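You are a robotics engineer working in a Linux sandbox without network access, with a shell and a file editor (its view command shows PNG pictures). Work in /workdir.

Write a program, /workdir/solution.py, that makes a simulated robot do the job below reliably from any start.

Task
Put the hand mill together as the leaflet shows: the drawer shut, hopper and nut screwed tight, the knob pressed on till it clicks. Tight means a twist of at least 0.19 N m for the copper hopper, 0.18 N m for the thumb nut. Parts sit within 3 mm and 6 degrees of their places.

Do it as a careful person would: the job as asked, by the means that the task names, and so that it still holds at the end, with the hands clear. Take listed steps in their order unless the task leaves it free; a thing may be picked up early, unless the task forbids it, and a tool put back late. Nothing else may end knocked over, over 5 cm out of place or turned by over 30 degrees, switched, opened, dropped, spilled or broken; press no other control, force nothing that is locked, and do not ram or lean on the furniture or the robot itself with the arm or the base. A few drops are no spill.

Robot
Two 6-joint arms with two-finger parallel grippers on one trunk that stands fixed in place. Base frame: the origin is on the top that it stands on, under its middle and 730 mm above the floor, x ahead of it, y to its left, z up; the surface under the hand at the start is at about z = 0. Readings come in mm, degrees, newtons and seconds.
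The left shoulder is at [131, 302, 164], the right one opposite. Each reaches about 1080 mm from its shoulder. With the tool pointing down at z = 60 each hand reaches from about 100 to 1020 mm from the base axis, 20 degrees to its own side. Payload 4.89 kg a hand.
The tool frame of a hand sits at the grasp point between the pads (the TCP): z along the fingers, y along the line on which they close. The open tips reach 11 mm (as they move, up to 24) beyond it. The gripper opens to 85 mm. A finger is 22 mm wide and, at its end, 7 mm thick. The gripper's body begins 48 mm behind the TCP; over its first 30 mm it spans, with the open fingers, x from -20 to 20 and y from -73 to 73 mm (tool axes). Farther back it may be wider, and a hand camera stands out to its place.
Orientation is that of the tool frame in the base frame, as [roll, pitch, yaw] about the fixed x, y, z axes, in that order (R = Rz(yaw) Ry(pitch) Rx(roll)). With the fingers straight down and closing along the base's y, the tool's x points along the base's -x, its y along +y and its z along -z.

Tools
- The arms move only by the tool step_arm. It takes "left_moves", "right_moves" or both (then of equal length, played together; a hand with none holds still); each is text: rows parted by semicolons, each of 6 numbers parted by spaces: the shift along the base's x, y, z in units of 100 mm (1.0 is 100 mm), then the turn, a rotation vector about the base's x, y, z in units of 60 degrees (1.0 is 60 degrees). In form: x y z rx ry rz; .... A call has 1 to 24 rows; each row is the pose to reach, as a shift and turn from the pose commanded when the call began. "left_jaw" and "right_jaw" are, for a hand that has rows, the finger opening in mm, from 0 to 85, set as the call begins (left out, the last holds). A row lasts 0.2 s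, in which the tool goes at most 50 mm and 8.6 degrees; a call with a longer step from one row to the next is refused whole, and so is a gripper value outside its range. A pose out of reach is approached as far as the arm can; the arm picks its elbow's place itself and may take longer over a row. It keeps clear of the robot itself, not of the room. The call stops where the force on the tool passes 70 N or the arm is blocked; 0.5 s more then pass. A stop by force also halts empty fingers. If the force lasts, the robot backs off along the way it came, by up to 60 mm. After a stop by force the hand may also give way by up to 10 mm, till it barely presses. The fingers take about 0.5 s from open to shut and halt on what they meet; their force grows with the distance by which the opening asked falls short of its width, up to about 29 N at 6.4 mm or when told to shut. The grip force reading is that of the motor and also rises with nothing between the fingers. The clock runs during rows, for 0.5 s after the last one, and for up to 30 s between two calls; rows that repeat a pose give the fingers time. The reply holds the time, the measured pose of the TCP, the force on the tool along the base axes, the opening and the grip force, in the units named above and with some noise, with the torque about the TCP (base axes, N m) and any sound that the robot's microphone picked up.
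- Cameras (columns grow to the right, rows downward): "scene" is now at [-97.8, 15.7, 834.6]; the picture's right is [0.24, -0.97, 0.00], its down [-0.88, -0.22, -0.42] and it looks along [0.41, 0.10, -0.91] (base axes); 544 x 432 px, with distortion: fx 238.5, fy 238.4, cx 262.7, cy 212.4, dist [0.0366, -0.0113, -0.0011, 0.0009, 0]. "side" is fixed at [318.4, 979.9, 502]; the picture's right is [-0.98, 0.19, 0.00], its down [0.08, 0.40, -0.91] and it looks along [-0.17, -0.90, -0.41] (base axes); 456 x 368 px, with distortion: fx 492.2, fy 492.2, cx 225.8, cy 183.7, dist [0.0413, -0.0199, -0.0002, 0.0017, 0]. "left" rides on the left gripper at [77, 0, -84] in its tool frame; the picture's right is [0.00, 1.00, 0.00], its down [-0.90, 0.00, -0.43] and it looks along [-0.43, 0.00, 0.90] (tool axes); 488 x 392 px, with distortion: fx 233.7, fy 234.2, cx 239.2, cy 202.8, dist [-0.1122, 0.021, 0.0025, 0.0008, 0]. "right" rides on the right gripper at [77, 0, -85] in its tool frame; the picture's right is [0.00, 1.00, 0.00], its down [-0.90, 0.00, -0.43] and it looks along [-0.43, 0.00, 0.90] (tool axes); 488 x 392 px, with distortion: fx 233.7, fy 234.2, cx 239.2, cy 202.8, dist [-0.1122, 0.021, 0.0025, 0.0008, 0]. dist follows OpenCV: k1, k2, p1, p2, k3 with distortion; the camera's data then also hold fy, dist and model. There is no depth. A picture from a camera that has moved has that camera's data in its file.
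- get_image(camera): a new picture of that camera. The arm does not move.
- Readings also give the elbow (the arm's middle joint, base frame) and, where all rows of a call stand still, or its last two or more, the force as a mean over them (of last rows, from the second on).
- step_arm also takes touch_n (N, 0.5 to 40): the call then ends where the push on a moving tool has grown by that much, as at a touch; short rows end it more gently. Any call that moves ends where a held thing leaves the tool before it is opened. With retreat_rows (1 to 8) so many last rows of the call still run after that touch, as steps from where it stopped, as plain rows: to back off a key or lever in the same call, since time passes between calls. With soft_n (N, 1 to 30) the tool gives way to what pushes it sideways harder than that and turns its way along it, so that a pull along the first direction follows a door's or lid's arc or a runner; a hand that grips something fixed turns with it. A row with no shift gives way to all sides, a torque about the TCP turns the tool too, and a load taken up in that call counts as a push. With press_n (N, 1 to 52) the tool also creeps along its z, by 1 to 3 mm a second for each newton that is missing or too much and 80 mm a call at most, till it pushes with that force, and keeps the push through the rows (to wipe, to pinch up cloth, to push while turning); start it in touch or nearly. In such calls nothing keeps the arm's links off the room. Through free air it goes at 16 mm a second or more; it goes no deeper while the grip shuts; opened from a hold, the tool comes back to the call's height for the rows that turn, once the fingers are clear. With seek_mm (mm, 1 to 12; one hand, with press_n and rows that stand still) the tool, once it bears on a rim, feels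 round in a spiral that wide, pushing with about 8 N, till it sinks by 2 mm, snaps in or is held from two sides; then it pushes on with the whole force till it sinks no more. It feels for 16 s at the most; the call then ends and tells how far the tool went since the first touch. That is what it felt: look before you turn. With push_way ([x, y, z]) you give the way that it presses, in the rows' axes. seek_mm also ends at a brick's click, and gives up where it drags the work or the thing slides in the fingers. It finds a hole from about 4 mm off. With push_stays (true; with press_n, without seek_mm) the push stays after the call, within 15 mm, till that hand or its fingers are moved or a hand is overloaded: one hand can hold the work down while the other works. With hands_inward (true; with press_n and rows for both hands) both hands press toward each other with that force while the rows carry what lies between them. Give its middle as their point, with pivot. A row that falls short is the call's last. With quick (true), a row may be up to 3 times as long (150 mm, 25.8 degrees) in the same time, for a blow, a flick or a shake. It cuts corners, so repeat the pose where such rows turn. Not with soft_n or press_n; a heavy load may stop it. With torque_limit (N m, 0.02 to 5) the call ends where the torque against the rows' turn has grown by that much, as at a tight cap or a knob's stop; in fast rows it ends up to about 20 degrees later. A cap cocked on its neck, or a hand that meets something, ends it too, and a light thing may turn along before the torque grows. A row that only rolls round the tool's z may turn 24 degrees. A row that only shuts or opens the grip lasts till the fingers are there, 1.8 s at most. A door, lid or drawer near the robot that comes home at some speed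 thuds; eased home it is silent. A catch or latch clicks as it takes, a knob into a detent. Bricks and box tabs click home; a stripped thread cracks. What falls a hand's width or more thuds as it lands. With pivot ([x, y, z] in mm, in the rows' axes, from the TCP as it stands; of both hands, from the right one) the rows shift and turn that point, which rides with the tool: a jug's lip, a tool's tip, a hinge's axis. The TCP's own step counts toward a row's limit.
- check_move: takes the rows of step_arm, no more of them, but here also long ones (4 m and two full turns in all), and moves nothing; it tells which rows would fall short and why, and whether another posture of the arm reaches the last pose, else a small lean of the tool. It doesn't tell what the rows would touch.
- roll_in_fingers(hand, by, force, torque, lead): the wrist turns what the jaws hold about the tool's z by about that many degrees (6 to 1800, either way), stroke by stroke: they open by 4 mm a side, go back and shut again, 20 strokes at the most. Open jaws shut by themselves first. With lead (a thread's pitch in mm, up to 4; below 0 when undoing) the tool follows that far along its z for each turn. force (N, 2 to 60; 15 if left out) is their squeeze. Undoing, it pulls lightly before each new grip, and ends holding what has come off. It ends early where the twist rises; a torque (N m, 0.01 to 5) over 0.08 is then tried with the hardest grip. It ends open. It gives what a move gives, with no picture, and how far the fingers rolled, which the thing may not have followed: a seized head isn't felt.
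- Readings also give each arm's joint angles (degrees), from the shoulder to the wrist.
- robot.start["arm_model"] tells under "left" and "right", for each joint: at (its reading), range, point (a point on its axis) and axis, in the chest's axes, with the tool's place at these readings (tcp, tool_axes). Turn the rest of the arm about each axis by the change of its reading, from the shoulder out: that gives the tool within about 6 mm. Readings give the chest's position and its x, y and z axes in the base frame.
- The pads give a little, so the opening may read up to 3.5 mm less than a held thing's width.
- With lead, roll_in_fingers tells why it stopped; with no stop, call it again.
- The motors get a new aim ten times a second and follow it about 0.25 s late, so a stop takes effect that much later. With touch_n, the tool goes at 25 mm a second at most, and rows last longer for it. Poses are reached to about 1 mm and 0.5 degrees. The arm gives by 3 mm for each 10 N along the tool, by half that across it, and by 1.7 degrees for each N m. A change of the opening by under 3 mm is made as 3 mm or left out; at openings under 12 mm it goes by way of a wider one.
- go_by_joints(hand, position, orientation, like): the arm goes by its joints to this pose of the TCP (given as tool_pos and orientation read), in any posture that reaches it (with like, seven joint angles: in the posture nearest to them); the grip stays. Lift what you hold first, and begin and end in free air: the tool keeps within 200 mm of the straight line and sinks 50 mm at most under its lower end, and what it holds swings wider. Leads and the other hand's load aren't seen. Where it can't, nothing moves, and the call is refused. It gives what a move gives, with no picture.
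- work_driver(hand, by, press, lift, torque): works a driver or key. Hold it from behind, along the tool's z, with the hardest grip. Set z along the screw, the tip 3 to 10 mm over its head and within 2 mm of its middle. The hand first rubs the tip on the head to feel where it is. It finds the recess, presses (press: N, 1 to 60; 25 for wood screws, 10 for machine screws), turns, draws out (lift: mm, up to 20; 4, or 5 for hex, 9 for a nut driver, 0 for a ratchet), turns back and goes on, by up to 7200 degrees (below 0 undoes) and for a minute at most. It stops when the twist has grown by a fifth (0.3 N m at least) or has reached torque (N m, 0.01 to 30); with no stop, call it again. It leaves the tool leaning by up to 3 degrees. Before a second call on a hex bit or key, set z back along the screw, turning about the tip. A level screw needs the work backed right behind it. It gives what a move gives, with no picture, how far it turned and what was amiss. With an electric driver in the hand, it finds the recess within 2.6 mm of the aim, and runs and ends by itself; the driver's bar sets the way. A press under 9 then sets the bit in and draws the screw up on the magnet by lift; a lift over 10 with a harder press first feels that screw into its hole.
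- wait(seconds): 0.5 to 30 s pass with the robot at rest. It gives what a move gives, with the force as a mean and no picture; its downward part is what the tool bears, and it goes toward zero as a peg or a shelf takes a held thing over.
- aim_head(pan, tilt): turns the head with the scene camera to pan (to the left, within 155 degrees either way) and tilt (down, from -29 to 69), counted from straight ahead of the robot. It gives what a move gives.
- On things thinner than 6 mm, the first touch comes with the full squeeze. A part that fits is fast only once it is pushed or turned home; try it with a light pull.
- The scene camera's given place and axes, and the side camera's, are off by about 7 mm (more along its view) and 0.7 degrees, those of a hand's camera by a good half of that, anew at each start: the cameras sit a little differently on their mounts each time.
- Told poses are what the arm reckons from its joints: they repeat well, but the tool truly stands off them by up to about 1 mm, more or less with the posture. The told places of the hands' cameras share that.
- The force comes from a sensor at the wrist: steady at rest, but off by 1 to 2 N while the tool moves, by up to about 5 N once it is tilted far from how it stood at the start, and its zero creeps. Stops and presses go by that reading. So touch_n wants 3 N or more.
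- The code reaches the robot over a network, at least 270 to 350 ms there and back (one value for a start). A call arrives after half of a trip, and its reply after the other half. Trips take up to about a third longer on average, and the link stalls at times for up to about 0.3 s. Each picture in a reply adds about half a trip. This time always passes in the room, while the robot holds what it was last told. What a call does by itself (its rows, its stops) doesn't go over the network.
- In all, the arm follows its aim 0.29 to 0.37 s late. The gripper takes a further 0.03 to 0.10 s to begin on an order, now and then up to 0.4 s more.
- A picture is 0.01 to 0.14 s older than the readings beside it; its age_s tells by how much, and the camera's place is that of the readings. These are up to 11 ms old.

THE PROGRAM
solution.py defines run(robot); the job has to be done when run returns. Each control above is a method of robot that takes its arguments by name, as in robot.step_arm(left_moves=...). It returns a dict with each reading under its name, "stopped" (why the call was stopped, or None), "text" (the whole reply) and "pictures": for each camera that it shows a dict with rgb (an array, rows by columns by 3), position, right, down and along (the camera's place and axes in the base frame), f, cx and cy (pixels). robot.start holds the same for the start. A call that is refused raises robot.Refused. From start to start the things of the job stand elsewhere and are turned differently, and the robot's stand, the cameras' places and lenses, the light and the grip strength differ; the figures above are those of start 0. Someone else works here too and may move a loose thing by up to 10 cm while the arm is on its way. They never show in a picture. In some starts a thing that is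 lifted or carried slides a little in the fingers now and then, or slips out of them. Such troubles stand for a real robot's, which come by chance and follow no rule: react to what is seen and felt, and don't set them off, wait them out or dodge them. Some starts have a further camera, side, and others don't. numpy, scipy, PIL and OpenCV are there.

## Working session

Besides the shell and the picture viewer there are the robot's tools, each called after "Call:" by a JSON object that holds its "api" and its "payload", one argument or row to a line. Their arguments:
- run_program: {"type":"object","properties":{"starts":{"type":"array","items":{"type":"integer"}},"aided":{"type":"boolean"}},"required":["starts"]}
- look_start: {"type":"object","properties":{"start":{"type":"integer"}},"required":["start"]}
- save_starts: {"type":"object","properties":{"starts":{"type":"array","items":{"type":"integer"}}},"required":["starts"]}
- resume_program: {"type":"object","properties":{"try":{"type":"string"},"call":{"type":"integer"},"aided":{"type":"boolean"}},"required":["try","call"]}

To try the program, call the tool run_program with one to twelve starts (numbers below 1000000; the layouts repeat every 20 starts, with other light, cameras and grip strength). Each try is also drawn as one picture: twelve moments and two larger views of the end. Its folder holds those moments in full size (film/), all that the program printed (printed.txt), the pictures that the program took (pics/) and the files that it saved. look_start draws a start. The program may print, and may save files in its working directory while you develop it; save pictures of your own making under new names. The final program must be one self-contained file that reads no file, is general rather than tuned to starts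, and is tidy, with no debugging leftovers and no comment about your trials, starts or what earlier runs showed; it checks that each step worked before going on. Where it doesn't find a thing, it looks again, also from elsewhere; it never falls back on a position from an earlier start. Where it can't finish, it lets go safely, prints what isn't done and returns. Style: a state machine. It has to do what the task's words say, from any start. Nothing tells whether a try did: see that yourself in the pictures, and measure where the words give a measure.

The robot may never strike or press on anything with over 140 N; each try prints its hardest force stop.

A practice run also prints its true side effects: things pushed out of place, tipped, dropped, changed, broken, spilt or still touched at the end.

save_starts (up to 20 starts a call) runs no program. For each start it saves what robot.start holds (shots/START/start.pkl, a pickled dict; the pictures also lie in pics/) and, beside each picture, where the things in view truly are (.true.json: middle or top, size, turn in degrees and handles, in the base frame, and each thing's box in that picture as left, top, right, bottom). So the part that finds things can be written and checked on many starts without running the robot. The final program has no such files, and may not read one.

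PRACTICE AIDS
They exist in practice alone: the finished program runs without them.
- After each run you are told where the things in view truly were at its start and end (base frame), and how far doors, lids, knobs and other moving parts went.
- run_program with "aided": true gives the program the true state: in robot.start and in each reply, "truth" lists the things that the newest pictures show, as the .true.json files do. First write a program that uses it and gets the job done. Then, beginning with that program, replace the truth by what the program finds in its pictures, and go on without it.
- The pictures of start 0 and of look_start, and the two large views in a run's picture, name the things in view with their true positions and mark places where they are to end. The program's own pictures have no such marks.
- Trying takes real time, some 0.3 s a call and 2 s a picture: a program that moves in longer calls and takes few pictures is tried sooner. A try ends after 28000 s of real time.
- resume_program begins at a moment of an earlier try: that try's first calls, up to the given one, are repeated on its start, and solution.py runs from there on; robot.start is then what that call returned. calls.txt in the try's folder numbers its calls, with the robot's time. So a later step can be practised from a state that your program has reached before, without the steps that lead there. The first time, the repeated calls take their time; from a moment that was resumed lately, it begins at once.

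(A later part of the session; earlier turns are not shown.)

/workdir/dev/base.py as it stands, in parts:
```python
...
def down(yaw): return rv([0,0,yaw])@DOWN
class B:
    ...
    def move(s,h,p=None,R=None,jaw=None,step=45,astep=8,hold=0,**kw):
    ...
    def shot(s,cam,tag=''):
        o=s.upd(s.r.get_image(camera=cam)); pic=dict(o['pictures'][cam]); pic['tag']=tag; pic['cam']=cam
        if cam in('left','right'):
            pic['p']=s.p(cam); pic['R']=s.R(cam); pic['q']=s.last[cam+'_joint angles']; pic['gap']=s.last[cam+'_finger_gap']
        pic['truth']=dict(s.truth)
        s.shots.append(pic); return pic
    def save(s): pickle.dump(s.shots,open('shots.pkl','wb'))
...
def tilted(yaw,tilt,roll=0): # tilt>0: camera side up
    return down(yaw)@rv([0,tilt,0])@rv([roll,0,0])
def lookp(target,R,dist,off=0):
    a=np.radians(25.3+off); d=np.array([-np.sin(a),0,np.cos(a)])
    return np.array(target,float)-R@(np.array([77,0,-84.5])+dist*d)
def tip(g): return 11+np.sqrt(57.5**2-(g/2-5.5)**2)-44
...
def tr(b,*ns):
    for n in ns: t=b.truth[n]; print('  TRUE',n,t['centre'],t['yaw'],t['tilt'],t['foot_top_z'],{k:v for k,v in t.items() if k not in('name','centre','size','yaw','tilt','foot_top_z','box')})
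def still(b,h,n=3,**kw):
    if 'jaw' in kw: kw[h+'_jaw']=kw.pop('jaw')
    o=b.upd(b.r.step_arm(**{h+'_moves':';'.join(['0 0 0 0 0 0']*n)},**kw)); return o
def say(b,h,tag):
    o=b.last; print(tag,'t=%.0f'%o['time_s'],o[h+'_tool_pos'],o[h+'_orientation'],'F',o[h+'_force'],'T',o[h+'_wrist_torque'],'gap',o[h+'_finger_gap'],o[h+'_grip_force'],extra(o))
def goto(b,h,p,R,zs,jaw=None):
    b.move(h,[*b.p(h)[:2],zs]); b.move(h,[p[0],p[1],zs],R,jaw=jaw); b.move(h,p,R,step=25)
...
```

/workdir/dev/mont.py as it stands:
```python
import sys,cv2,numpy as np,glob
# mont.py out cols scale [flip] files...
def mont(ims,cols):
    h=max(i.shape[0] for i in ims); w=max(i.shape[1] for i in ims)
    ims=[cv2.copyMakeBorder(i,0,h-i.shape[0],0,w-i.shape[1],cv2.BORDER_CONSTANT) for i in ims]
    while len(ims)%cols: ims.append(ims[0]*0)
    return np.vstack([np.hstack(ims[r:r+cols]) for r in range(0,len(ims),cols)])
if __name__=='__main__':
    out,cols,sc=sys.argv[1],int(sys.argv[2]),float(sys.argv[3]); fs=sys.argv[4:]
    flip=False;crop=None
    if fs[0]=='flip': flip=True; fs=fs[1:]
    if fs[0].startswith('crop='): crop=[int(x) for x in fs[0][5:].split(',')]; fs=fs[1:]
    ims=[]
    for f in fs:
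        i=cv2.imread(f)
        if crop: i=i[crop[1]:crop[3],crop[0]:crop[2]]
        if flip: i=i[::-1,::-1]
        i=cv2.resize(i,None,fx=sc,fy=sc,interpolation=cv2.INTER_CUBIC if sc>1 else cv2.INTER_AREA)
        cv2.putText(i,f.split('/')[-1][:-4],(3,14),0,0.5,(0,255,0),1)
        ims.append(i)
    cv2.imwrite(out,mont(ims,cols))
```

View /workdir/pics/a.png

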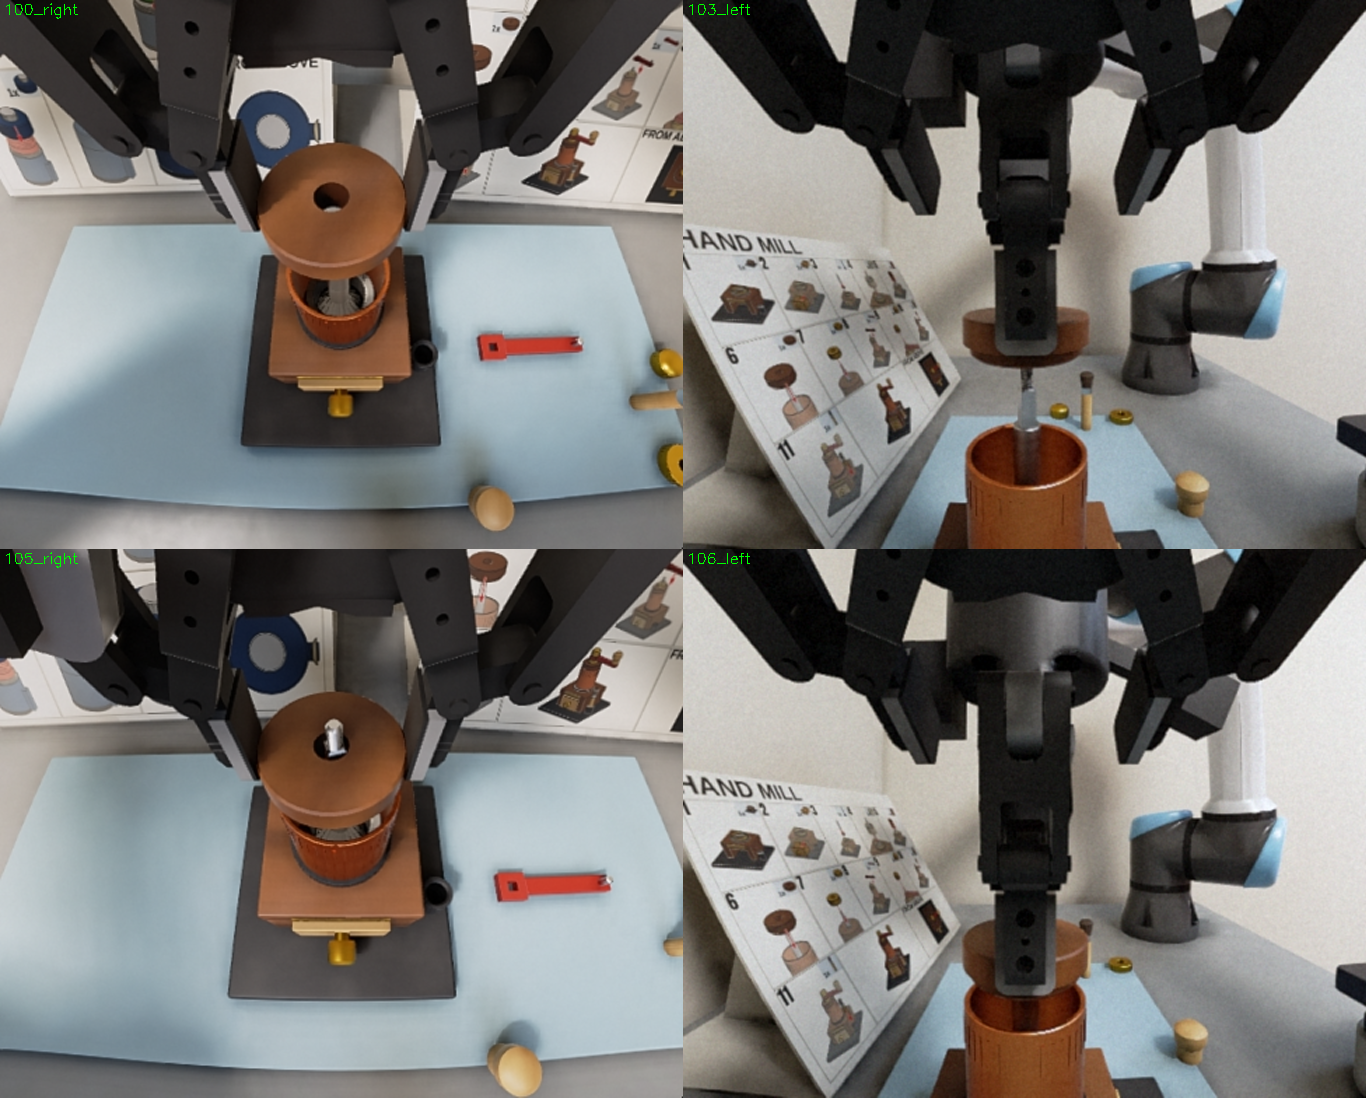

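```bash
cd /workdir; cat > dev/exp.py <<'EOF'
def run(robot):
    b=B(robot); h='right'; ax=np.array([315.2,51.8,0]); R=down(0)
    Rl=tilted(-90,-64.7)
    def side(z=180,d=215): b.move('left',lookp([315,50,z],Rl,d,-15),Rl)
    b.move('left',b.p('left')+[0,60,0]); side()
    p=b.p(h)
    b.move(h,[ax[0],ax[1],156],step=3,touch_n=4); say(b,h,'touch'); b.shot(h,'lid'); b.shot('left','lidside'); tr(b,'hopper lid','cone spindle')
    still(b,h,3,jaw=75); b.move(h,[ax[0],ax[1],270]); b.shot(h,'lidon'); tr(b,'hopper lid','cone spindle')
    side(165,140); b.shot('left','sq')
    for yaw in(-120,-60):
        R2=tilted(yaw,-55); b.move('left',lookp([315,50,165],R2,140,-15),R2); b.shot('left','sq')
    side()
    # collar
    goto(b,h,[186.2,-237.4,14+tip(32)],R,260,60); still(b,h,4,jaw=0); say(b,h,'grip')
    p=ax+[0,0,154+2+tip(32)]
    goto(b,h,p+[0,0,36],R,260); b.shot(h,'collar'); b.shot('left','collarside'); tr(b,'setting collar','cone spindle')
    b.move(h,p+[0,0,-6],step=3,touch_n=4); say(b,h,'touch'); b.shot(h,'collar'); b.shot('left','collarside'); tr(b,'setting collar','cone spindle')
    b.save()
EOF
cat dev/base.py dev/exp.py > solution.py
```

```text
(no output)
```

Call:
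{"api": "resume_program", "payload": {
  "try": "011_start9",
  "call": 82,
  "aided": true
}}

```text
start 9: the program ran to its end; ended at 276 s after 27 calls; force stops 0; side effects: mill spindle is still touched; picture: runs/012_start9/film.png
truly, at the start (base frame, mm): hand mill stand middle [300.0, 50.0, 50.0], turned -90.0 degrees; spice drawer middle [252.0, 200.0, 30.0], turned -90.0 degrees; cone spindle middle [238.0, 336.0, 67.0], turned -23.0 degrees; grinding ring middle [385.0, 334.0, 24.0], turned 123.0 degrees; hopper lid middle [359.0, -137.0, 21.0], turned -24.0 degrees; setting collar middle [187.0, -239.0, 17.0], turned -16.0 degrees; mill crank middle [295.0, -123.0, 23.0], turned -90.0 degrees; mill brush middle [240.0, -218.0, 51.0], turned -90.0 degrees; copper hopper middle [380.0, 200.0, 42.0], turned -90.0 degrees; thumb nut middle [272.0, -259.0, 21.0], turned 142.0 degrees; crank knob middle [173.0, -61.0, 28.0], turned -4.0 degrees; lunch jar leaflet middle [577.0, 270.0, 133.0], turned -90.0 degrees; hand mill leaflet middle [557.0, -235.0, 133.0], turned -92.0 degrees; blue board middle [300.0, 50.0, 6.0], turned -90.0 degrees
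truly, at the end (base frame, mm): hand mill stand middle [301.0, 50.0, 50.0], turned -90.0 degrees; spice drawer middle [298.0, 50.0, 42.0], turned -90.0 degrees; cone spindle middle [316.0, 50.0, 129.0], turned 16.0 degrees; hopper lid middle [316.0, 50.0, 146.0], turned -23.0 degrees; setting collar middle [187.0, -239.0, 17.0], turned -16.0 degrees; mill crank middle [295.0, -123.0, 23.0], turned -90.0 degrees; mill brush middle [240.0, -218.0, 51.0], turned -90.0 degrees; copper hopper middle [316.0, 50.0, 110.0], turned -85.0 degrees; thumb nut middle [272.0, -259.0, 21.0], turned 142.0 degrees; crank knob middle [173.0, -61.0, 28.0], turned -4.0 degrees; blue board middle [300.0, 50.0, 6.0], turned -90.0 degrees; lunch jar leaflet middle [577.0, 270.0, 133.0], turned -90.0 degrees; hand mill leaflet middle [557.0, -235.0, 133.0], turned -92.0 degrees
STOP stopped in row 8 (right hand): the force on the tool changed by as much as was asked; the commanded pose now lies on the row's line, as far along as the tool got
touch t=243 [315.8, 50.9, 165.6] [179.9, 0.1, 179.9] F [0.3, -1.1, -0.2] T [0.09, -0.03, 0.0] gap 57.5 39.8 ["stopped in row 8 (right hand): the force on the tool changed by as much as was asked; the commanded pose now lies on the row's line, as far along as the tool got"]
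  TRUE hopper lid [316.0, 51.0, 147.0] -23.0 4 [135.0, 158.0] {}
  TRUE cone spindle [316.0, 51.0, 129.0] 16.0 0 [74.0, 184.0] {}
  TRUE hopper lid [315.0, 50.0, 146.0] -24.0 4 [135.0, 157.0] {}
  TRUE cone spindle [315.0, 50.0, 129.0] 16.0 0 [74.0, 184.0] {}
grip t=266 [186.9, -237.7, 85.8] [-179.9, 0.1, -179.9] F [-0.5, -0.4, 0.9] T [0.07, -0.07, 0.01] gap 0.0 32.1 []
  TRUE setting collar [187.0, -239.0, 17.0] -16.0 0 [12.0, 22.0] {}
  TRUE cone spindle [315.0, 50.0, 129.0] 16.0 0 [74.0, 184.0] {}
STOP stopped in row 5 (right hand): the force on the tool changed by as much as was asked; the commanded pose now lies on the row's line, as far along as the tool got
touch t=275 [315.2, 52.1, 207.5] [-179.9, -0.1, -179.9] F [0.1, -0.6, 0.9] T [0.05, 0.02, -0.01] gap 0.0 32.0 ["stopped in row 5 (right hand): the force on the tool changed by as much as was asked; the commanded pose now lies on the row's line, as far along as the tool got"]
  TRUE setting collar [187.0, -239.0, 17.0] -16.0 0 [12.0, 22.0] {}
  TRUE cone spindle [316.0, 50.0, 129.0] 16.0 0 [74.0, 183.0] {}
```

View /workdir/runs/012_start9/film.png

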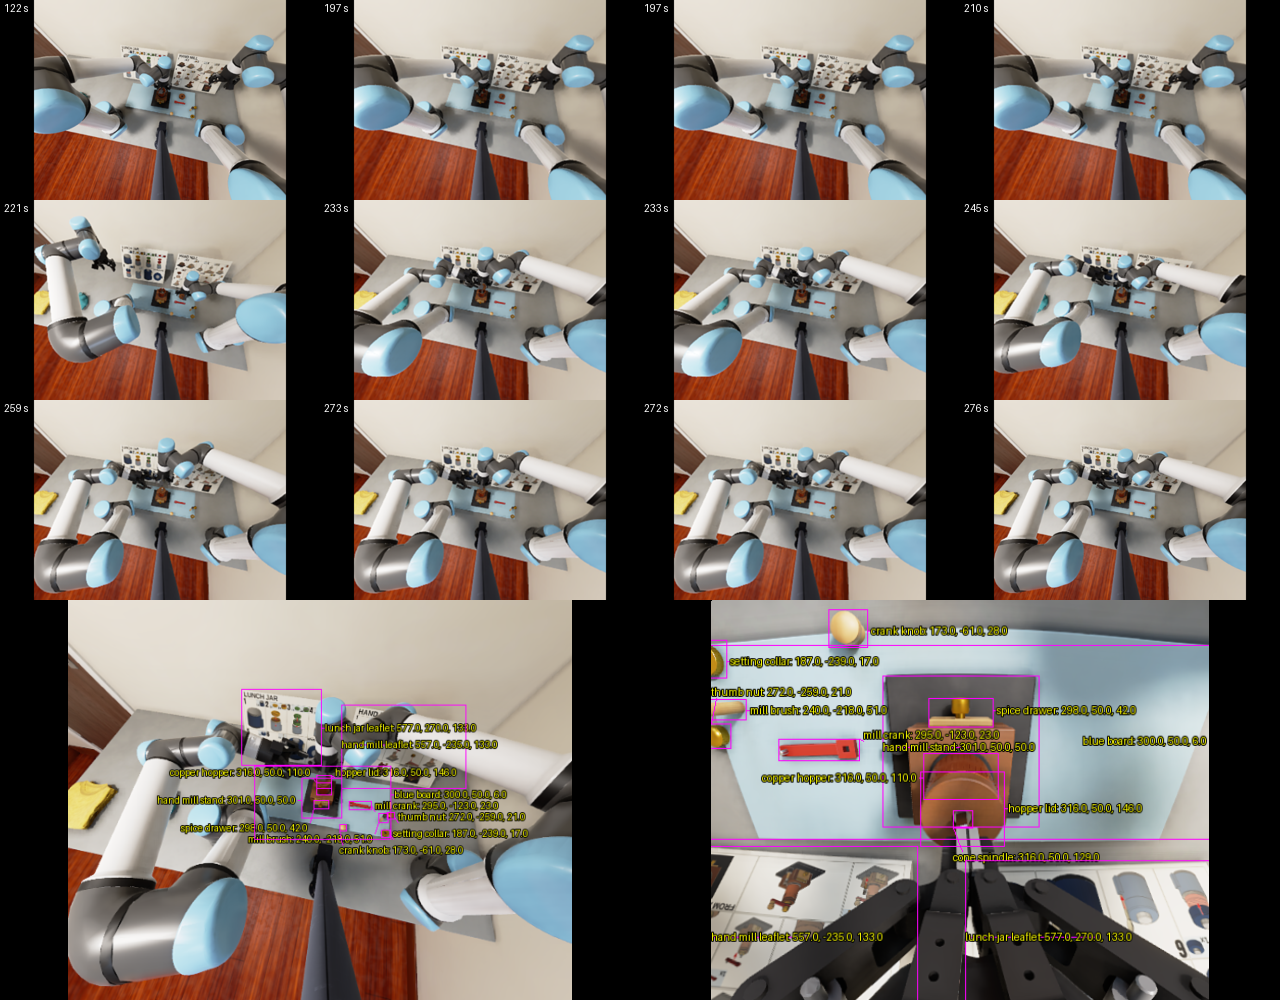

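```bash
cd /workdir; cat runs/012_start9/calls.txt | tail -28; ls runs/012_start9/pics/*.png;  python3 dev/mont.py pics/a.png 3 1.0 flip runs/012_start9/pics/*.png
```

```text
82 237.8 s get_image
83 239.3 s step_arm
84 240.4 s step_arm
85 242.7 s step_arm
86 243.1 s get_image
87 243.6 s get_image
88 245.4 s step_arm
89 246.9 s step_arm
90 247.3 s get_image
91 249.0 s step_arm
92 249.3 s get_image
93 251.2 s step_arm
94 251.5 s get_image
95 254.8 s step_arm
96 255.1 s get_image
97 257.6 s step_arm
98 258.8 s step_arm
99 261.4 s step_arm
100 263.9 s step_arm
101 266.4 s step_arm
102 268.1 s step_arm
103 270.8 s step_arm
104 272.1 s step_arm
105 272.4 s get_image
106 272.9 s get_image
107 274.9 s step_arm
108 275.3 s get_image
109 275.8 s get_image
runs/012_start9/pics/107_left.png
runs/012_start9/pics/111_right.png
runs/012_start9/pics/112_left.png
runs/012_start9/pics/116_right.png
runs/012_start9/pics/118_left.png
runs/012_start9/pics/120_left.png
runs/012_start9/pics/122_left.png
runs/012_start9/pics/132_right.png
runs/012_start9/pics/134_left.png
runs/012_start9/pics/136_right.png
runs/012_start9/pics/137_left.png
```

View /workdir/pics/a.png

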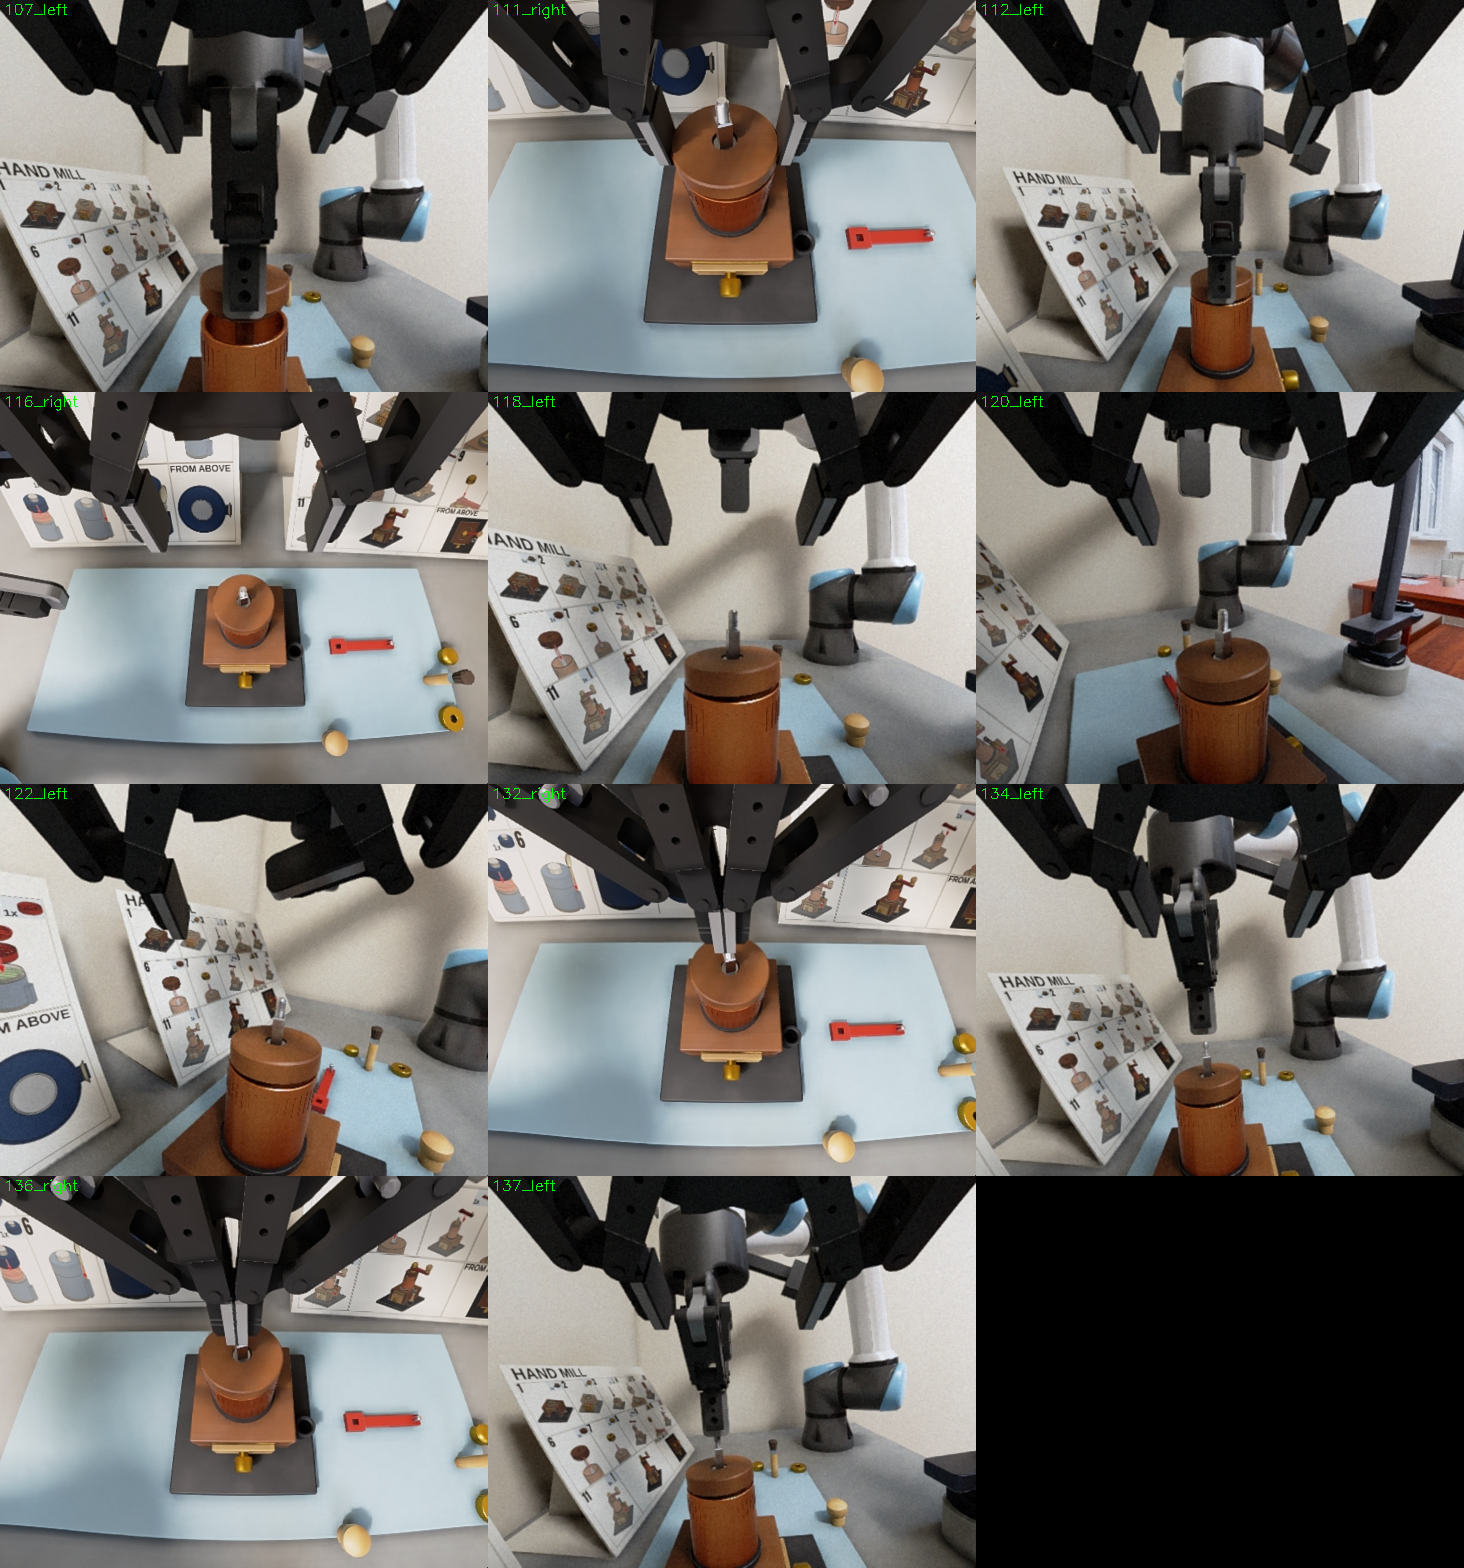

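```bash
cd /workdir; cat >> dev/base.py <<'EOF'
def rows_to(b,h,poses):
    out=[]
    for p,R in poses:
        d=np.array(p,float)-b.p(h); w=np.degrees(Rot.from_matrix(R@b.R(h).T).as_rotvec())
        out.append(' '.join('%.5f'%x for x in list(d/100)+list(w/60)))
    return ';'.join(out)
def check(b,h,poses):
    o=b.r.check_move(**{h+'_moves':rows_to(b,h,poses)}); return o
EOF
cat > dev/exp.py <<'EOF'
def run(robot):
    b=B(robot); h='right'; ax=np.array([315.6,51.6,0]); R=down(0)
    Rl=tilted(-90,-64.7)
    def side(z=180,d=215): b.move('left',lookp([315,50,z],Rl,d,-15),Rl)
    still(b,h,3,press_n=10,seek_mm=3); say(b,h,'seek'); tr(b,'hopper lid','cone spindle','hand mill stand')
    b.shot('left','lidside'); tr(b,'hopper lid','cone spindle','hand mill stand')
    still(b,h,3,jaw=75); b.move(h,[ax[0],ax[1],270]); b.shot(h,'lidon'); tr(b,'hopper lid','cone spindle')
    for yaw in (0,45,90,135,-45,-90,-135,179):
        o=check(b,h,[([186,-237,260],down(yaw)),([186,-237,100],down(yaw)),([186,-237,37],down(yaw))]); print(yaw,{k:v for k,v in o.items() if k!='truth'})
    b.save()
EOF
cat dev/base.py dev/exp.py > solution.py
```

```text
(no output)
```

Call:
{"api": "resume_program", "payload": {
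  "try": "012_start9",
  "call": 85,
  "aided": true
}}

```text
start 9: the program ran to its end; ended at 260 s after 13 calls; force stops 0; side effects: none; picture: runs/013_start9/film.png
truly, at the start (base frame, mm): hand mill stand middle [300.0, 50.0, 50.0], turned -90.0 degrees; spice drawer middle [252.0, 200.0, 30.0], turned -90.0 degrees; cone spindle middle [238.0, 336.0, 67.0], turned -23.0 degrees; grinding ring middle [385.0, 334.0, 24.0], turned 123.0 degrees; hopper lid middle [359.0, -137.0, 21.0], turned -24.0 degrees; setting collar middle [187.0, -239.0, 17.0], turned -16.0 degrees; mill crank middle [295.0, -123.0, 23.0], turned -90.0 degrees; mill brush middle [240.0, -218.0, 51.0], turned -90.0 degrees; copper hopper middle [380.0, 200.0, 42.0], turned -90.0 degrees; thumb nut middle [272.0, -259.0, 21.0], turned 142.0 degrees; crank knob middle [173.0, -61.0, 28.0], turned -4.0 degrees; lunch jar leaflet middle [577.0, 270.0, 133.0], turned -90.0 degrees; hand mill leaflet middle [557.0, -235.0, 133.0], turned -92.0 degrees; blue board middle [300.0, 50.0, 6.0], turned -90.0 degrees
truly, at the end (base frame, mm): hand mill stand middle [301.0, 50.0, 50.0], turned -90.0 degrees; spice drawer middle [298.0, 50.0, 42.0], turned -90.0 degrees; cone spindle middle [315.0, 50.0, 129.0], turned 16.0 degrees; hopper lid middle [316.0, 50.0, 143.0], turned -14.0 degrees; setting collar middle [187.0, -239.0, 17.0], turned -16.0 degrees; mill crank middle [295.0, -123.0, 23.0], turned -90.0 degrees; mill brush middle [240.0, -218.0, 51.0], turned -90.0 degrees; copper hopper middle [316.0, 50.0, 110.0], turned -83.0 degrees; thumb nut middle [272.0, -259.0, 21.0], turned 142.0 degrees; crank knob middle [173.0, -61.0, 28.0], turned -4.0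 degrees; blue board middle [300.0, 50.0, 6.0], turned -90.0 degrees; lunch jar leaflet middle [577.0, 270.0, 133.0], turned -90.0 degrees; hand mill leaflet middle [557.0, -235.0, 133.0], turned -92.0 degrees
s with the tool turned by [0.0, -15.0, 0.0] degrees about the base axes)", 'right hand would fall short': "row 3 (row 3: the arm would meet the robot's body; short by 20.0 mm and 0.0 degrees; no clear posture reaches the last pose from here; it does with the tool turned by [0.0, -15.0, 0.0] degrees about the base axes)", 'pictures': {}}
-45 {'stopped': None, 'text': "right hand would fall short: row 3 (row 3: the arm would meet the robot's body; short by 20.0 mm and 0.0 degrees; no clear posture reaches the last pose from here; it does with the tool turned by [-11.0, 11.0, 0.0] degrees about the base axes)", 'right hand would fall short': "row 3 (row 3: the arm would meet the robot's body; short by 20.0 mm and 0.0 degrees; no clear posture reaches the last pose from here; it does with the tool turned by [-11.0, 11.0, 0.0] degrees about the base axes)", 'pictures': {}}
-90 {'stopped': None, 'text': "right hand would fall short: row 3 (row 3: the arm would meet the robot's body; short by 20.0 mm and 0.0 degrees; no clear posture reaches the last pose from here; it does with the tool turned by [0.0, 15.0, 0.0] degrees about the base axes)", 'right hand would fall short': "row 3 (row 3: the arm would meet the robot's body; short by 20.0 mm and 0.0 degrees; no clear posture reaches the last pose from here; it does with the tool turned by [0.0, 15.0, 0.0] degrees about the base axes)", 'pictures': {}}
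-135 {'stopped': None, 'text': "right hand would fall short: row 3 (row 3: the arm would meet the robot's body; short by 20.0 mm and 0.0 degrees; no clear posture reaches the last pose from here; it does with the tool turned by [0.0, -15.0, 0.0] degrees about the base axes)", 'right hand would fall short': "row 3 (row 3: the arm would meet the robot's body; short by 20.0 mm and 0.0 degrees; no clear posture reaches the last pose from here; it does with the tool turned by [0.0, -15.0, 0.0] degrees about the base axes)", 'pictures': {}}
179 {'stopped': None, 'text': "right hand would fall short: row 3 (row 3: the arm would meet the robot's body; short by 20.0 mm and 0.0 degrees; no clear posture reaches the last pose from here; it does with the tool turned by [0.0, -15.0, 0.0] degrees about the base axes)", 'right hand would fall short': "row 3 (row 3: the arm would meet the robot's body; short by 20.0 mm and 0.0 degrees; no clear posture reaches the last pose from here; it does with the tool turned by [0.0, -15.0, 0.0] degrees about the base axes)", 'pictures': {}}
```

```bash
cd /workdir; cut -c1-420 runs/013_start9/printed.txt | head -14; python3 - <<'EOF'
import pickle,numpy as np
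s=pickle.load(open('shots/9/start.pkl','rb'))
print(s.keys())
import json
print(json.dumps(s['arm_model'])[:3000])
print(s['text'][:3000])
EOF
```

```text
seek t=253 [314.9, 49.7, 160.5] [180.0, -0.2, -178.9] F [-0.7, -0.1, 0.4] T [0.08, -0.04, -0.01] gap 55.9 34.7 ['the right tool went since the first touch: [-0.9, -1.2, -4.8]', 'stopped in row 3 (right hand): it sank and bears again, or is held from two sides; the commanded pose is now the measured one']
  TRUE hopper lid [316.0, 50.0, 143.0] -14.0 0 [134.0, 152.0] {}
  TRUE cone spindle [316.0, 50.0, 129.0] 16.0 1 [74.0, 184.0] {}
  TRUE hand mill stand [301.0, 50.0, 50.0] -90.0 0 [12.0, 88.0] {}
  TRUE hopper lid [316.0, 50.0, 143.0] -14.0 0 [134.0, 152.0] {}
  TRUE cone spindle [316.0, 50.0, 129.0] 16.0 1 [74.0, 184.0] {}
  TRUE hand mill stand [301.0, 50.0, 50.0] -90.0 0 [12.0, 88.0] {}
  TRUE hopper lid [316.0, 50.0, 143.0] -14.0 0 [134.0, 152.0] {}
  TRUE cone spindle [315.0, 50.0, 129.0] 16.0 0 [74.0, 184.0] {}
0 {'stopped': None, 'text': "right hand would fall short: row 3 (row 3: the arm would meet the robot's body; short by 47.0 mm and 0.0 degrees; no clear posture reaches the last pose from here; it does with the tool turned by [-15.0, 0.0, 0.0] degrees about the base axes)", 'right hand would fall short': "row 3 (row 3: the arm would meet the robot's body; short by 47.0 mm and 0.0 degrees; no clear posture reaches the 
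45 {'stopped': None, 'text': "right hand would fall short: row 3 (row 3: the arm would meet the robot's body; short by 20.0 mm and 0.0 degrees; no clear posture reaches the last pose from here; it does with the tool turned by [-15.0, 0.0, 0.0] degrees about the base axes)", 'right hand would fall short': "row 3 (row 3: the arm would meet the robot's body; short by 20.0 mm and 0.0 degrees; no clear posture reaches the
90 {'stopped': None, 'text': "right hand would fall short: row 3 (row 3: the arm would meet the robot's body; short by 20.0 mm and 0.0 degrees; no clear posture reaches the last pose from here; it does with the tool turned by [0.0, -15.0, 0.0] degrees about the base axes)", 'right hand would fall short': "row 3 (row 3: the arm would meet the robot's body; short by 20.0 mm and 0.0 degrees; no clear posture reaches the
135 {'stopped': None, 'text': "right hand would fall short: row 3 (row 3: the arm would meet the robot's body; short by 20.0 mm and 0.0 degrees; no clear posture reaches the last pose from here; it does with the tool turned by [0.0, -15.0, 0.0] degrees about the base axes)", 'right hand would fall short': "row 3 (row 3: the arm would meet the robot's body; short by 20.0 mm and 0.0 degrees; no clear posture reaches th
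-45 {'stopped': None, 'text': "right hand would fall short: row 3 (row 3: the arm would meet the robot's body; short by 20.0 mm and 0.0 degrees; no clear posture reaches the last pose from here; it does with the tool turned by [-11.0, 11.0, 0.0] degrees about the base axes)", 'right hand would fall short': "row 3 (row 3: the arm would meet the robot's body; short by 20.0 mm and 0.0 degrees; no clear posture reaches t
dict_keys(['stopped', 'text', 'time_s', 'left_tool_pos', 'left_orientation', 'left_force', 'left_wrist_torque', 'left_finger_gap', 'left_grip_force', 'left_joint angles', 'left_elbow', 'right_tool_pos', 'right_orientation', 'right_force', 'right_wrist_torque', 'right_finger_gap', 'right_grip_force', 'right_joint angles', 'right_elbow', 'chest position', 'chest axes', 'head pan, tilt', 'pictures', 'arm_model'])
{"left": {"at": [-3.56, 0.38, 0.0, 101.51, 101.91, 90.01, -3.58], "range": [[-170.0, 170.0], [-95.0, 112.0], [0.0, 0.0], [2.0, 164.0], [-66.0, 273.0], [-170.0, 170.0], [-175.0, 175.0]], "point": [[60.0, 420.0, 0.0], [68.6, 282.3, 0.0], [68.6, 282.3, 0.0], [63.3, 413.2, 425.0], [446.1, 437.0, 344.2], [454.0, 310.2, 344.2], [553.8, 316.5, 244.3]], "axis": [[0.0, 0.0, -1.0], [-0.062, 0.9981, 0.0], [0.0, 0.0, 0.0], [-0.062, 0.9981, 0.0], [0.062, -0.9981, 0.0], [0.9981, 0.062, 0.0003], [-0.0003, -0.0003, 1.0]], "slides": [false, false, false, false, false, false, false], "tcp": [553.9, 316.5, 102.2], "tool_axes": [[-1.0, 0.0004, -0.0003], [0.0004, 1.0, 0.0003], [0.0003, 0.0003, -1.0]]}, "right": {"at": [14.23, 4.77, 0.0, 82.02, 86.8, 89.99, 14.26], "range": [[-170.0, 170.0], [-95.0, 112.0], [0.0, 0.0], [2.0, 164.0], [-66.0, 273.0], [-170.0, 170.0], [-175.0, 175.0]], "point": [[60.0, -420.0, 0.0], [26.1, -286.2, 0.0], [26.1, -286.2, 0.0], [92.6, -404.5, 423.6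], [471.9, -308.3, 445.5], [440.7, -185.2, 445.5], [537.6, -160.6, 345.5]], "axis": [[0.0, 0.0, 1.0], [-0.2459, 0.9693, 0.0], [0.0, 0.0, 0.0], [-0.2459, 0.9693, 0.0], [0.2459, -0.9693, 0.0], [-0.9693, -0.2459, -0.0002], [0.0001, 0.0001, -1.0]], "slides": [false, false, false, false, false, false, false], "tcp": [537.7, -160.6, 203.5], "tool_axes": [[-1.0, 0.0004, -0.0001], [0.0004, 1.0, 0.0001], [0.0001, 0.0001, -1.0]]}}
time_s: 0.0
left_tool_pos: [554.0, 316.5, 266.0]
left_orientation: [-180.0, 0.0, -180.0]
left_force: [0.0, 0.0, 0.0]
left_wrist_torque: [0.0, 0.0, 0.0]
left_finger_gap: 85.1
left_grip_force: 0.0
left_joint angles: [-3.6, 0.4, 0.0, 101.5, 101.9, 90.0, -3.6]
left_elbow: [62.9, 413.0, 589.2]
right_tool_pos: [537.5, -160.7, 367.6]
right_orientation: [-180.0, 0.0, 180.0]
right_force: [0.0, 0.0, 0.0]
right_wrist_torque: [0.0, 0.0, 0.0]
right_finger_gap: 85.1
right_grip_force: 0.0
right_joint angles: [14.2, 4.8, 0.0, 82.0, 86.8, 90.0, 14.3]
right_elbow: [93.0, -405.0, 588.0]
chest position: [-0.0, -0.1, 164.0]
chest axes: [[1.0, 0.0, 0.0], [0.0, 1.0, 0.0], [0.0, 0.0, 1.0]]
head pan, tilt: [10.3, 64.3]
```

```bash
cd /workdir; cat > dev/exp.py <<'EOF'
def run(robot):
    b=B(robot); h='left'; g='right'; ax=np.array([315.0,50.1,0]); R=down(0)
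    Rs=tilted(90,-64.7)
    b.move(g,[400,-300,330]); b.move(h,[300,330,330]); b.move(h,[300,330,330],R)
    b.move(g,[520,-480,400])
    def side(z=180,d=215): b.move(g,lookp([315,50,z],Rs,d,-15),Rs); say(b,g,'side')
    # collar
    goto(b,h,[186.4,-239,14+tip(32)],R,260,60); say(b,h,'at'); still(b,h,4,jaw=0); say(b,h,'grip')
    p=ax+[0,0,154+2+tip(32)]
    goto(b,h,p+[0,0,36],R,260); side(); b.shot(h,'collar'); b.shot(g,'collarside'); tr(b,'setting collar','cone spindle')
    b.move(h,p+[0,0,-6],step=3,touch_n=4); say(b,h,'touch'); b.shot(h,'collar'); b.shot(g,'collarside'); tr(b,'setting collar','cone spindle')
    b.save()
EOF
cat dev/base.py dev/exp.py > solution.py; tail -14 runs/013_start9/calls.txt
```

```text
85 242.7 s step_arm
86 253.4 s step_arm
87 253.7 s get_image
88 255.6 s step_arm
89 257.1 s step_arm
90 257.4 s get_image
91 257.9 s check_move
92 258.3 s check_move
93 258.6 s check_move
94 259.0 s check_move
95 259.3 s check_move
96 259.6 s check_move
97 259.9 s check_move
98 260.3 s check_move
```

Call:
{"api": "resume_program", "payload": {
  "try": "013_start9",
  "call": 90,
  "aided": true
}}

```text
start 9: the program ran to its end; ended at 290 s after 22 calls; force stops 0; side effects: none; picture: runs/014_start9/film.png
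truly, at the start (base frame, mm): hand mill stand middle [300.0, 50.0, 50.0], turned -90.0 degrees; spice drawer middle [252.0, 200.0, 30.0], turned -90.0 degrees; cone spindle middle [238.0, 336.0, 67.0], turned -23.0 degrees; grinding ring middle [385.0, 334.0, 24.0], turned 123.0 degrees; hopper lid middle [359.0, -137.0, 21.0], turned -24.0 degrees; setting collar middle [187.0, -239.0, 17.0], turned -16.0 degrees; mill crank middle [295.0, -123.0, 23.0], turned -90.0 degrees; mill brush middle [240.0, -218.0, 51.0], turned -90.0 degrees; copper hopper middle [380.0, 200.0, 42.0], turned -90.0 degrees; thumb nut middle [272.0, -259.0, 21.0], turned 142.0 degrees; crank knob middle [173.0, -61.0, 28.0], turned -4.0 degrees; lunch jar leaflet middle [577.0, 270.0, 133.0], turned -90.0 degrees; hand mill leaflet middle [557.0, -235.0, 133.0], turned -92.0 degrees; blue board middle [300.0, 50.0, 6.0], turned -90.0 degrees
truly, at the end (base frame, mm): hand mill stand middle [301.0, 50.0, 50.0], turned -90.0 degrees; spice drawer middle [298.0, 50.0, 42.0], turned -90.0 degrees; cone spindle middle [315.0, 50.0, 129.0], turned 16.0 degrees; hopper lid middle [316.0, 50.0, 143.0], turned -14.0 degrees; setting collar middle [187.0, -239.0, 17.0], turned -16.0 degrees; mill crank middle [295.0, -123.0, 23.0], turned -90.0 degrees; mill brush middle [240.0, -218.0, 51.0], turned -90.0 degrees; copper hopper middle [316.0, 50.0, 110.0], turned -83.0 degrees; thumb nut middle [272.0, -259.0, 21.0], turned 142.0 degrees; crank knob middle [173.0, -61.0, 28.0], turned -4.0 degrees; blue board middle [300.0, 50.0, 6.0], turned -90.0 degrees; hand mill leaflet middle [557.0, -235.0, 133.0], turned -92.0 degrees; lunch jar leaflet middle [577.0, 270.0, 133.0], turned -90.0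 degrees
at t=272 [300.1, 329.1, 327.0] [-165.5, 23.6, 151.4] F [-0.8, 0.8, 0.1] T [-0.09, -0.1, 0.03] gap 60.5 0.1 ["left hand out of reach, approached as far as the arm can: row 1 (row 1: the arm would meet the robot's body; short by 25.0 mm and 2.0 degrees)"]
grip t=274 [300.1, 329.1, 327.0] [-165.5, 23.6, 151.4] F [-0.9, 0.8, -0.1] T [-0.1, -0.11, 0.04] gap 0.0 30.3 []
side t=281 [314.4, -48.2, 269.0] [-179.9, 64.5, -89.7] F [-1.8, -2.2, 0.9] T [0.07, -0.19, -0.18] gap 75.2 0.1 []
  TRUE setting collar [187.0, -239.0, 17.0] -16.0 0 [12.0, 22.0] {}
  TRUE cone spindle [315.0, 50.0, 129.0] 16.0 0 [74.0, 184.0] {}
touch t=288 [299.6, 326.0, 325.8] [-165.5, 23.6, 151.4] F [-1.1, 1.2, -0.6] T [-0.2, -0.16, 0.03] gap 0.0 29.7 ["left hand out of reach, approached as far as the arm can: row 2 (row 2: the arm would meet the robot's body; short by 6.0 mm and 0.0 degrees)"]
  TRUE setting collar [187.0, -239.0, 17.0] -16.0 0 [12.0, 22.0] {}
  TRUE cone spindle [315.0, 50.0, 129.0] 16.0 0 [74.0, 184.0] {}
```

```bash
cd /workdir; cat > dev/exp.py <<'EOF'
def run(robot):
    b=B(robot); h='left'; g='right'; ax=np.array([315.0,50.1,0]); R=down(0)
    Rs=tilted(90,-64.7)
    b.move(g,[450,-200,330]); b.move(g,[520,-480,400]); b.move(h,[380,150,330]); b.move(h,[380,100,330],R); say(b,h,'mid')
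    def side(z=180,d=215): b.move(g,[450,-200,360],Rs); b.move(g,lookp([315,50,z],Rs,d,-15),Rs); say(b,g,'side')
    # collar
    goto(b,h,[186.4,-239,14+tip(32)],R,260,60); say(b,h,'at'); still(b,h,4,jaw=0); say(b,h,'grip')
    p=ax+[0,0,154+2+tip(32)]
    goto(b,h,p+[0,0,36],R,260); side(); b.shot(h,'collar'); b.shot(g,'collarside'); tr(b,'setting collar','cone spindle')
    b.move(h,p+[0,0,-6],step=3,touch_n=4); say(b,h,'touch'); b.shot(h,'collar'); b.shot(g,'collarside'); tr(b,'setting collar','cone spindle')
    b.save()
EOF
cat dev/base.py dev/exp.py > solution.py
```

```text
(no output)
```

Call:
{"api": "resume_program", "payload": {
  "try": "013_start9",
  "call": 90,
  "aided": true
}}

```text
start 9: the program ran to its end; ended at 291 s after 18 calls; force stops 0; side effects: mill spindle is still touched; picture: runs/015_start9/film.png
truly, at the start (base frame, mm): hand mill stand middle [300.0, 50.0, 50.0], turned -90.0 degrees; spice drawer middle [252.0, 200.0, 30.0], turned -90.0 degrees; cone spindle middle [238.0, 336.0, 67.0], turned -23.0 degrees; grinding ring middle [385.0, 334.0, 24.0], turned 123.0 degrees; hopper lid middle [359.0, -137.0, 21.0], turned -24.0 degrees; setting collar middle [187.0, -239.0, 17.0], turned -16.0 degrees; mill crank middle [295.0, -123.0, 23.0], turned -90.0 degrees; mill brush middle [240.0, -218.0, 51.0], turned -90.0 degrees; copper hopper middle [380.0, 200.0, 42.0], turned -90.0 degrees; thumb nut middle [272.0, -259.0, 21.0], turned 142.0 degrees; crank knob middle [173.0, -61.0, 28.0], turned -4.0 degrees; lunch jar leaflet middle [577.0, 270.0, 133.0], turned -90.0 degrees; hand mill leaflet middle [557.0, -235.0, 133.0], turned -92.0 degrees; blue board middle [300.0, 50.0, 6.0], turned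 -90.0 degrees
truly, at the end (base frame, mm): hand mill stand middle [301.0, 50.0, 50.0], turned -90.0 degrees; spice drawer middle [298.0, 50.0, 42.0], turned -90.0 degrees; cone spindle middle [315.0, 50.0, 129.0], turned 16.0 degrees; hopper lid middle [316.0, 50.0, 143.0], turned -14.0 degrees; setting collar middle [187.0, -239.0, 17.0], turned -16.0 degrees; mill crank middle [295.0, -123.0, 23.0], turned -90.0 degrees; mill brush middle [240.0, -218.0, 51.0], turned -90.0 degrees; copper hopper middle [316.0, 50.0, 110.0], turned -83.0 degrees; thumb nut middle [272.0, -259.0, 21.0], turned 142.0 degrees; crank knob middle [173.0, -61.0, 28.0], turned -4.0 degrees; blue board middle [300.0, 50.0, 6.0], turned -90.0 degrees; hand mill leaflet middle [557.0, -235.0, 133.0], turned -92.0 degrees; lunch jar leaflet middle [577.0, 270.0, 133.0], turned -90.0 degrees
mid t=268 [379.7, 100.5, 330.9] [-180.0, 0.2, -180.0] F [-0.3, 0.3, -0.1] T [-0.03, -0.05, 0.01] gap 71.3 0.1 []
at t=274 [199.9, -216.1, 213.5] [-180.0, 0.2, 179.9] F [-0.2, 0.3, 0.6] T [-0.05, -0.03, 0.0] gap 60.5 0.1 ['left hand out of reach, approached as far as the arm can: row 3 (row 3: the arm would meet the other arm; short by 20.0 mm and 0.0 degrees)']
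grip t=276 [199.9, -216.0, 213.6] [-179.9, 0.2, 179.9] F [0.1, 0.4, 0.5] T [-0.07, 0.01, 0.01] gap 0.0 30.4 []
side t=287 [315.0, -49.3, 269.3] [-179.5, 64.5, -89.4] F [-2.1, -2.1, 0.5] T [0.1, -0.23, -0.22] gap 75.2 0.0 []
  TRUE setting collar [187.0, -239.0, 17.0] -16.0 0 [12.0, 22.0] {}
  TRUE cone spindle [315.0, 50.0, 129.0] 16.0 0 [74.0, 184.0] {}
STOP stopped in row 5 (left hand): the force on the tool changed by as much as was asked; the commanded pose now lies on the row's line, as far along as the tool got
touch t=290 [316.4, 49.8, 207.4] [179.5, 0.1, 179.9] F [0.7, 0.5, 1.9] T [-0.07, 0.08, 0.01] gap 0.0 30.2 ["stopped in row 5 (left hand): the force on the tool changed by as much as was asked; the commanded pose now lies on the row's line, as far along as the tool got"]
  TRUE setting collar [187.0, -239.0, 17.0] -16.0 0 [12.0, 22.0] {}
  TRUE cone spindle [315.0, 50.0, 129.0] 16.0 0 [74.0, 184.0] {}
```

```bash
cd /workdir/dev; time python3 t3.py 0 4 a; python3 t3.py 6 10 b
```

```text
hopper lid [359.0, -137.0, 21.0] {'r': 29.0, 'ri': 6.5, 'h': 18.0, 'z0': 6.0, 'rb': 25.0} score 0.53 [ 358.15 -135.46   12.  ] [ -0.     0.   -23.81]
   mid [ 358.14 -135.45   21.  ] [57.96 57.98 18.  ]
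setting collar [187.0, -239.0, 17.0] {'r': 15.91, 'ri': 5.16, 'h': 9.23} score 0.77 [ 186.11 -237.4    12.  ] [  0.  -0. -16.]
   mid [ 186.07 -237.39   16.61] [31.75 31.79  9.23]
thumb nut [272.0, -259.0, 21.0] {'r': 13.0, 'h': 14.0, 'rt': 8.0, 'H': 17.0} score 0.57 [ 271.16 -257.34   12.  ] [  0.    -0.   142.01]
   mid [ 271.19 -257.37   20.5 ] [25.91 25.96 17.  ]
crank knob [173.0, -61.0, 28.0] {'r0': 10.0, 'z0': 12.0, 'r1': 13.0, 'z1': 20.0, 'r2': 14.0, 'z2': 28.0, 'r3': 8.0, 'H': 32.0} score 0.36 [172.18 -59.62  12.  ] [-0.    0.   -3.94]
   mid [172.14 -59.62  28.  ] [27.92 27.96 32.  ]
mill brush [240.0, -218.0, 51.0] {'r': 6.85, 'z0': 49.49, 'z1': 57.76, 'r1': 6.98, 'r2': 9.06, 'z2': 73.41} score 0.73 [ 239.24 -216.38   12.  ] [  0.   0. -90.]
   mid [ 239.24 -216.31   48.7 ] [18.   18.06 73.41]
mill crank [295.0, -123.0, 23.0] {'a': 11.0, 's': 4.0, 'h': 9.0, 'w': 7.0, 'x1': 87.0, 'h2': 9.0, 'xp': 80.0, 'rp': 3.0, 'zp': 21.0} score 0.65 [294.27 -83.36  12.  ] [ -0.    -0.   -90.05]
   mid [ 294.24 -121.36   22.5 ] [98. 22. 21.]
spice drawer [252.0, 200.0, 30.0] {'w': 26.42, 't': 2.69, 'y0': -36.24, 'y1': 55.0, 'h': 31.79, 'fw': 30.03, 'ft': 5.52, 'fh': 34.2, 'kr': 7.31, 'k0': 5.98, 'k1': 20.02, 'kz': 17.61, 'fl': 3.0} score 0.54 [255.44 198.45  12.  ] [ -0.     0.   -90.03]
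   mid [252.06 198.45  29.1 ] [ 60.05 116.78  34.2 ]
cone spindle [238.0, 336.0, 67.0] {'r': 15.89, 'z0': 3.42, 'z1': 27.21, 'rs': 6.13, 'z2': 82.21, 's': 3.64, 'z3': 99.42, 'rt': 2.82, 'z4': 109.7} score 0.52 [237.19 335.98  12.  ] [  0.    -0.   -17.76]
   mid [237.16 335.99  66.85] [ 31.7   31.74 109.7 ]
real	0m2.656s
user	0m2.259s
sys	0m0.250s
```

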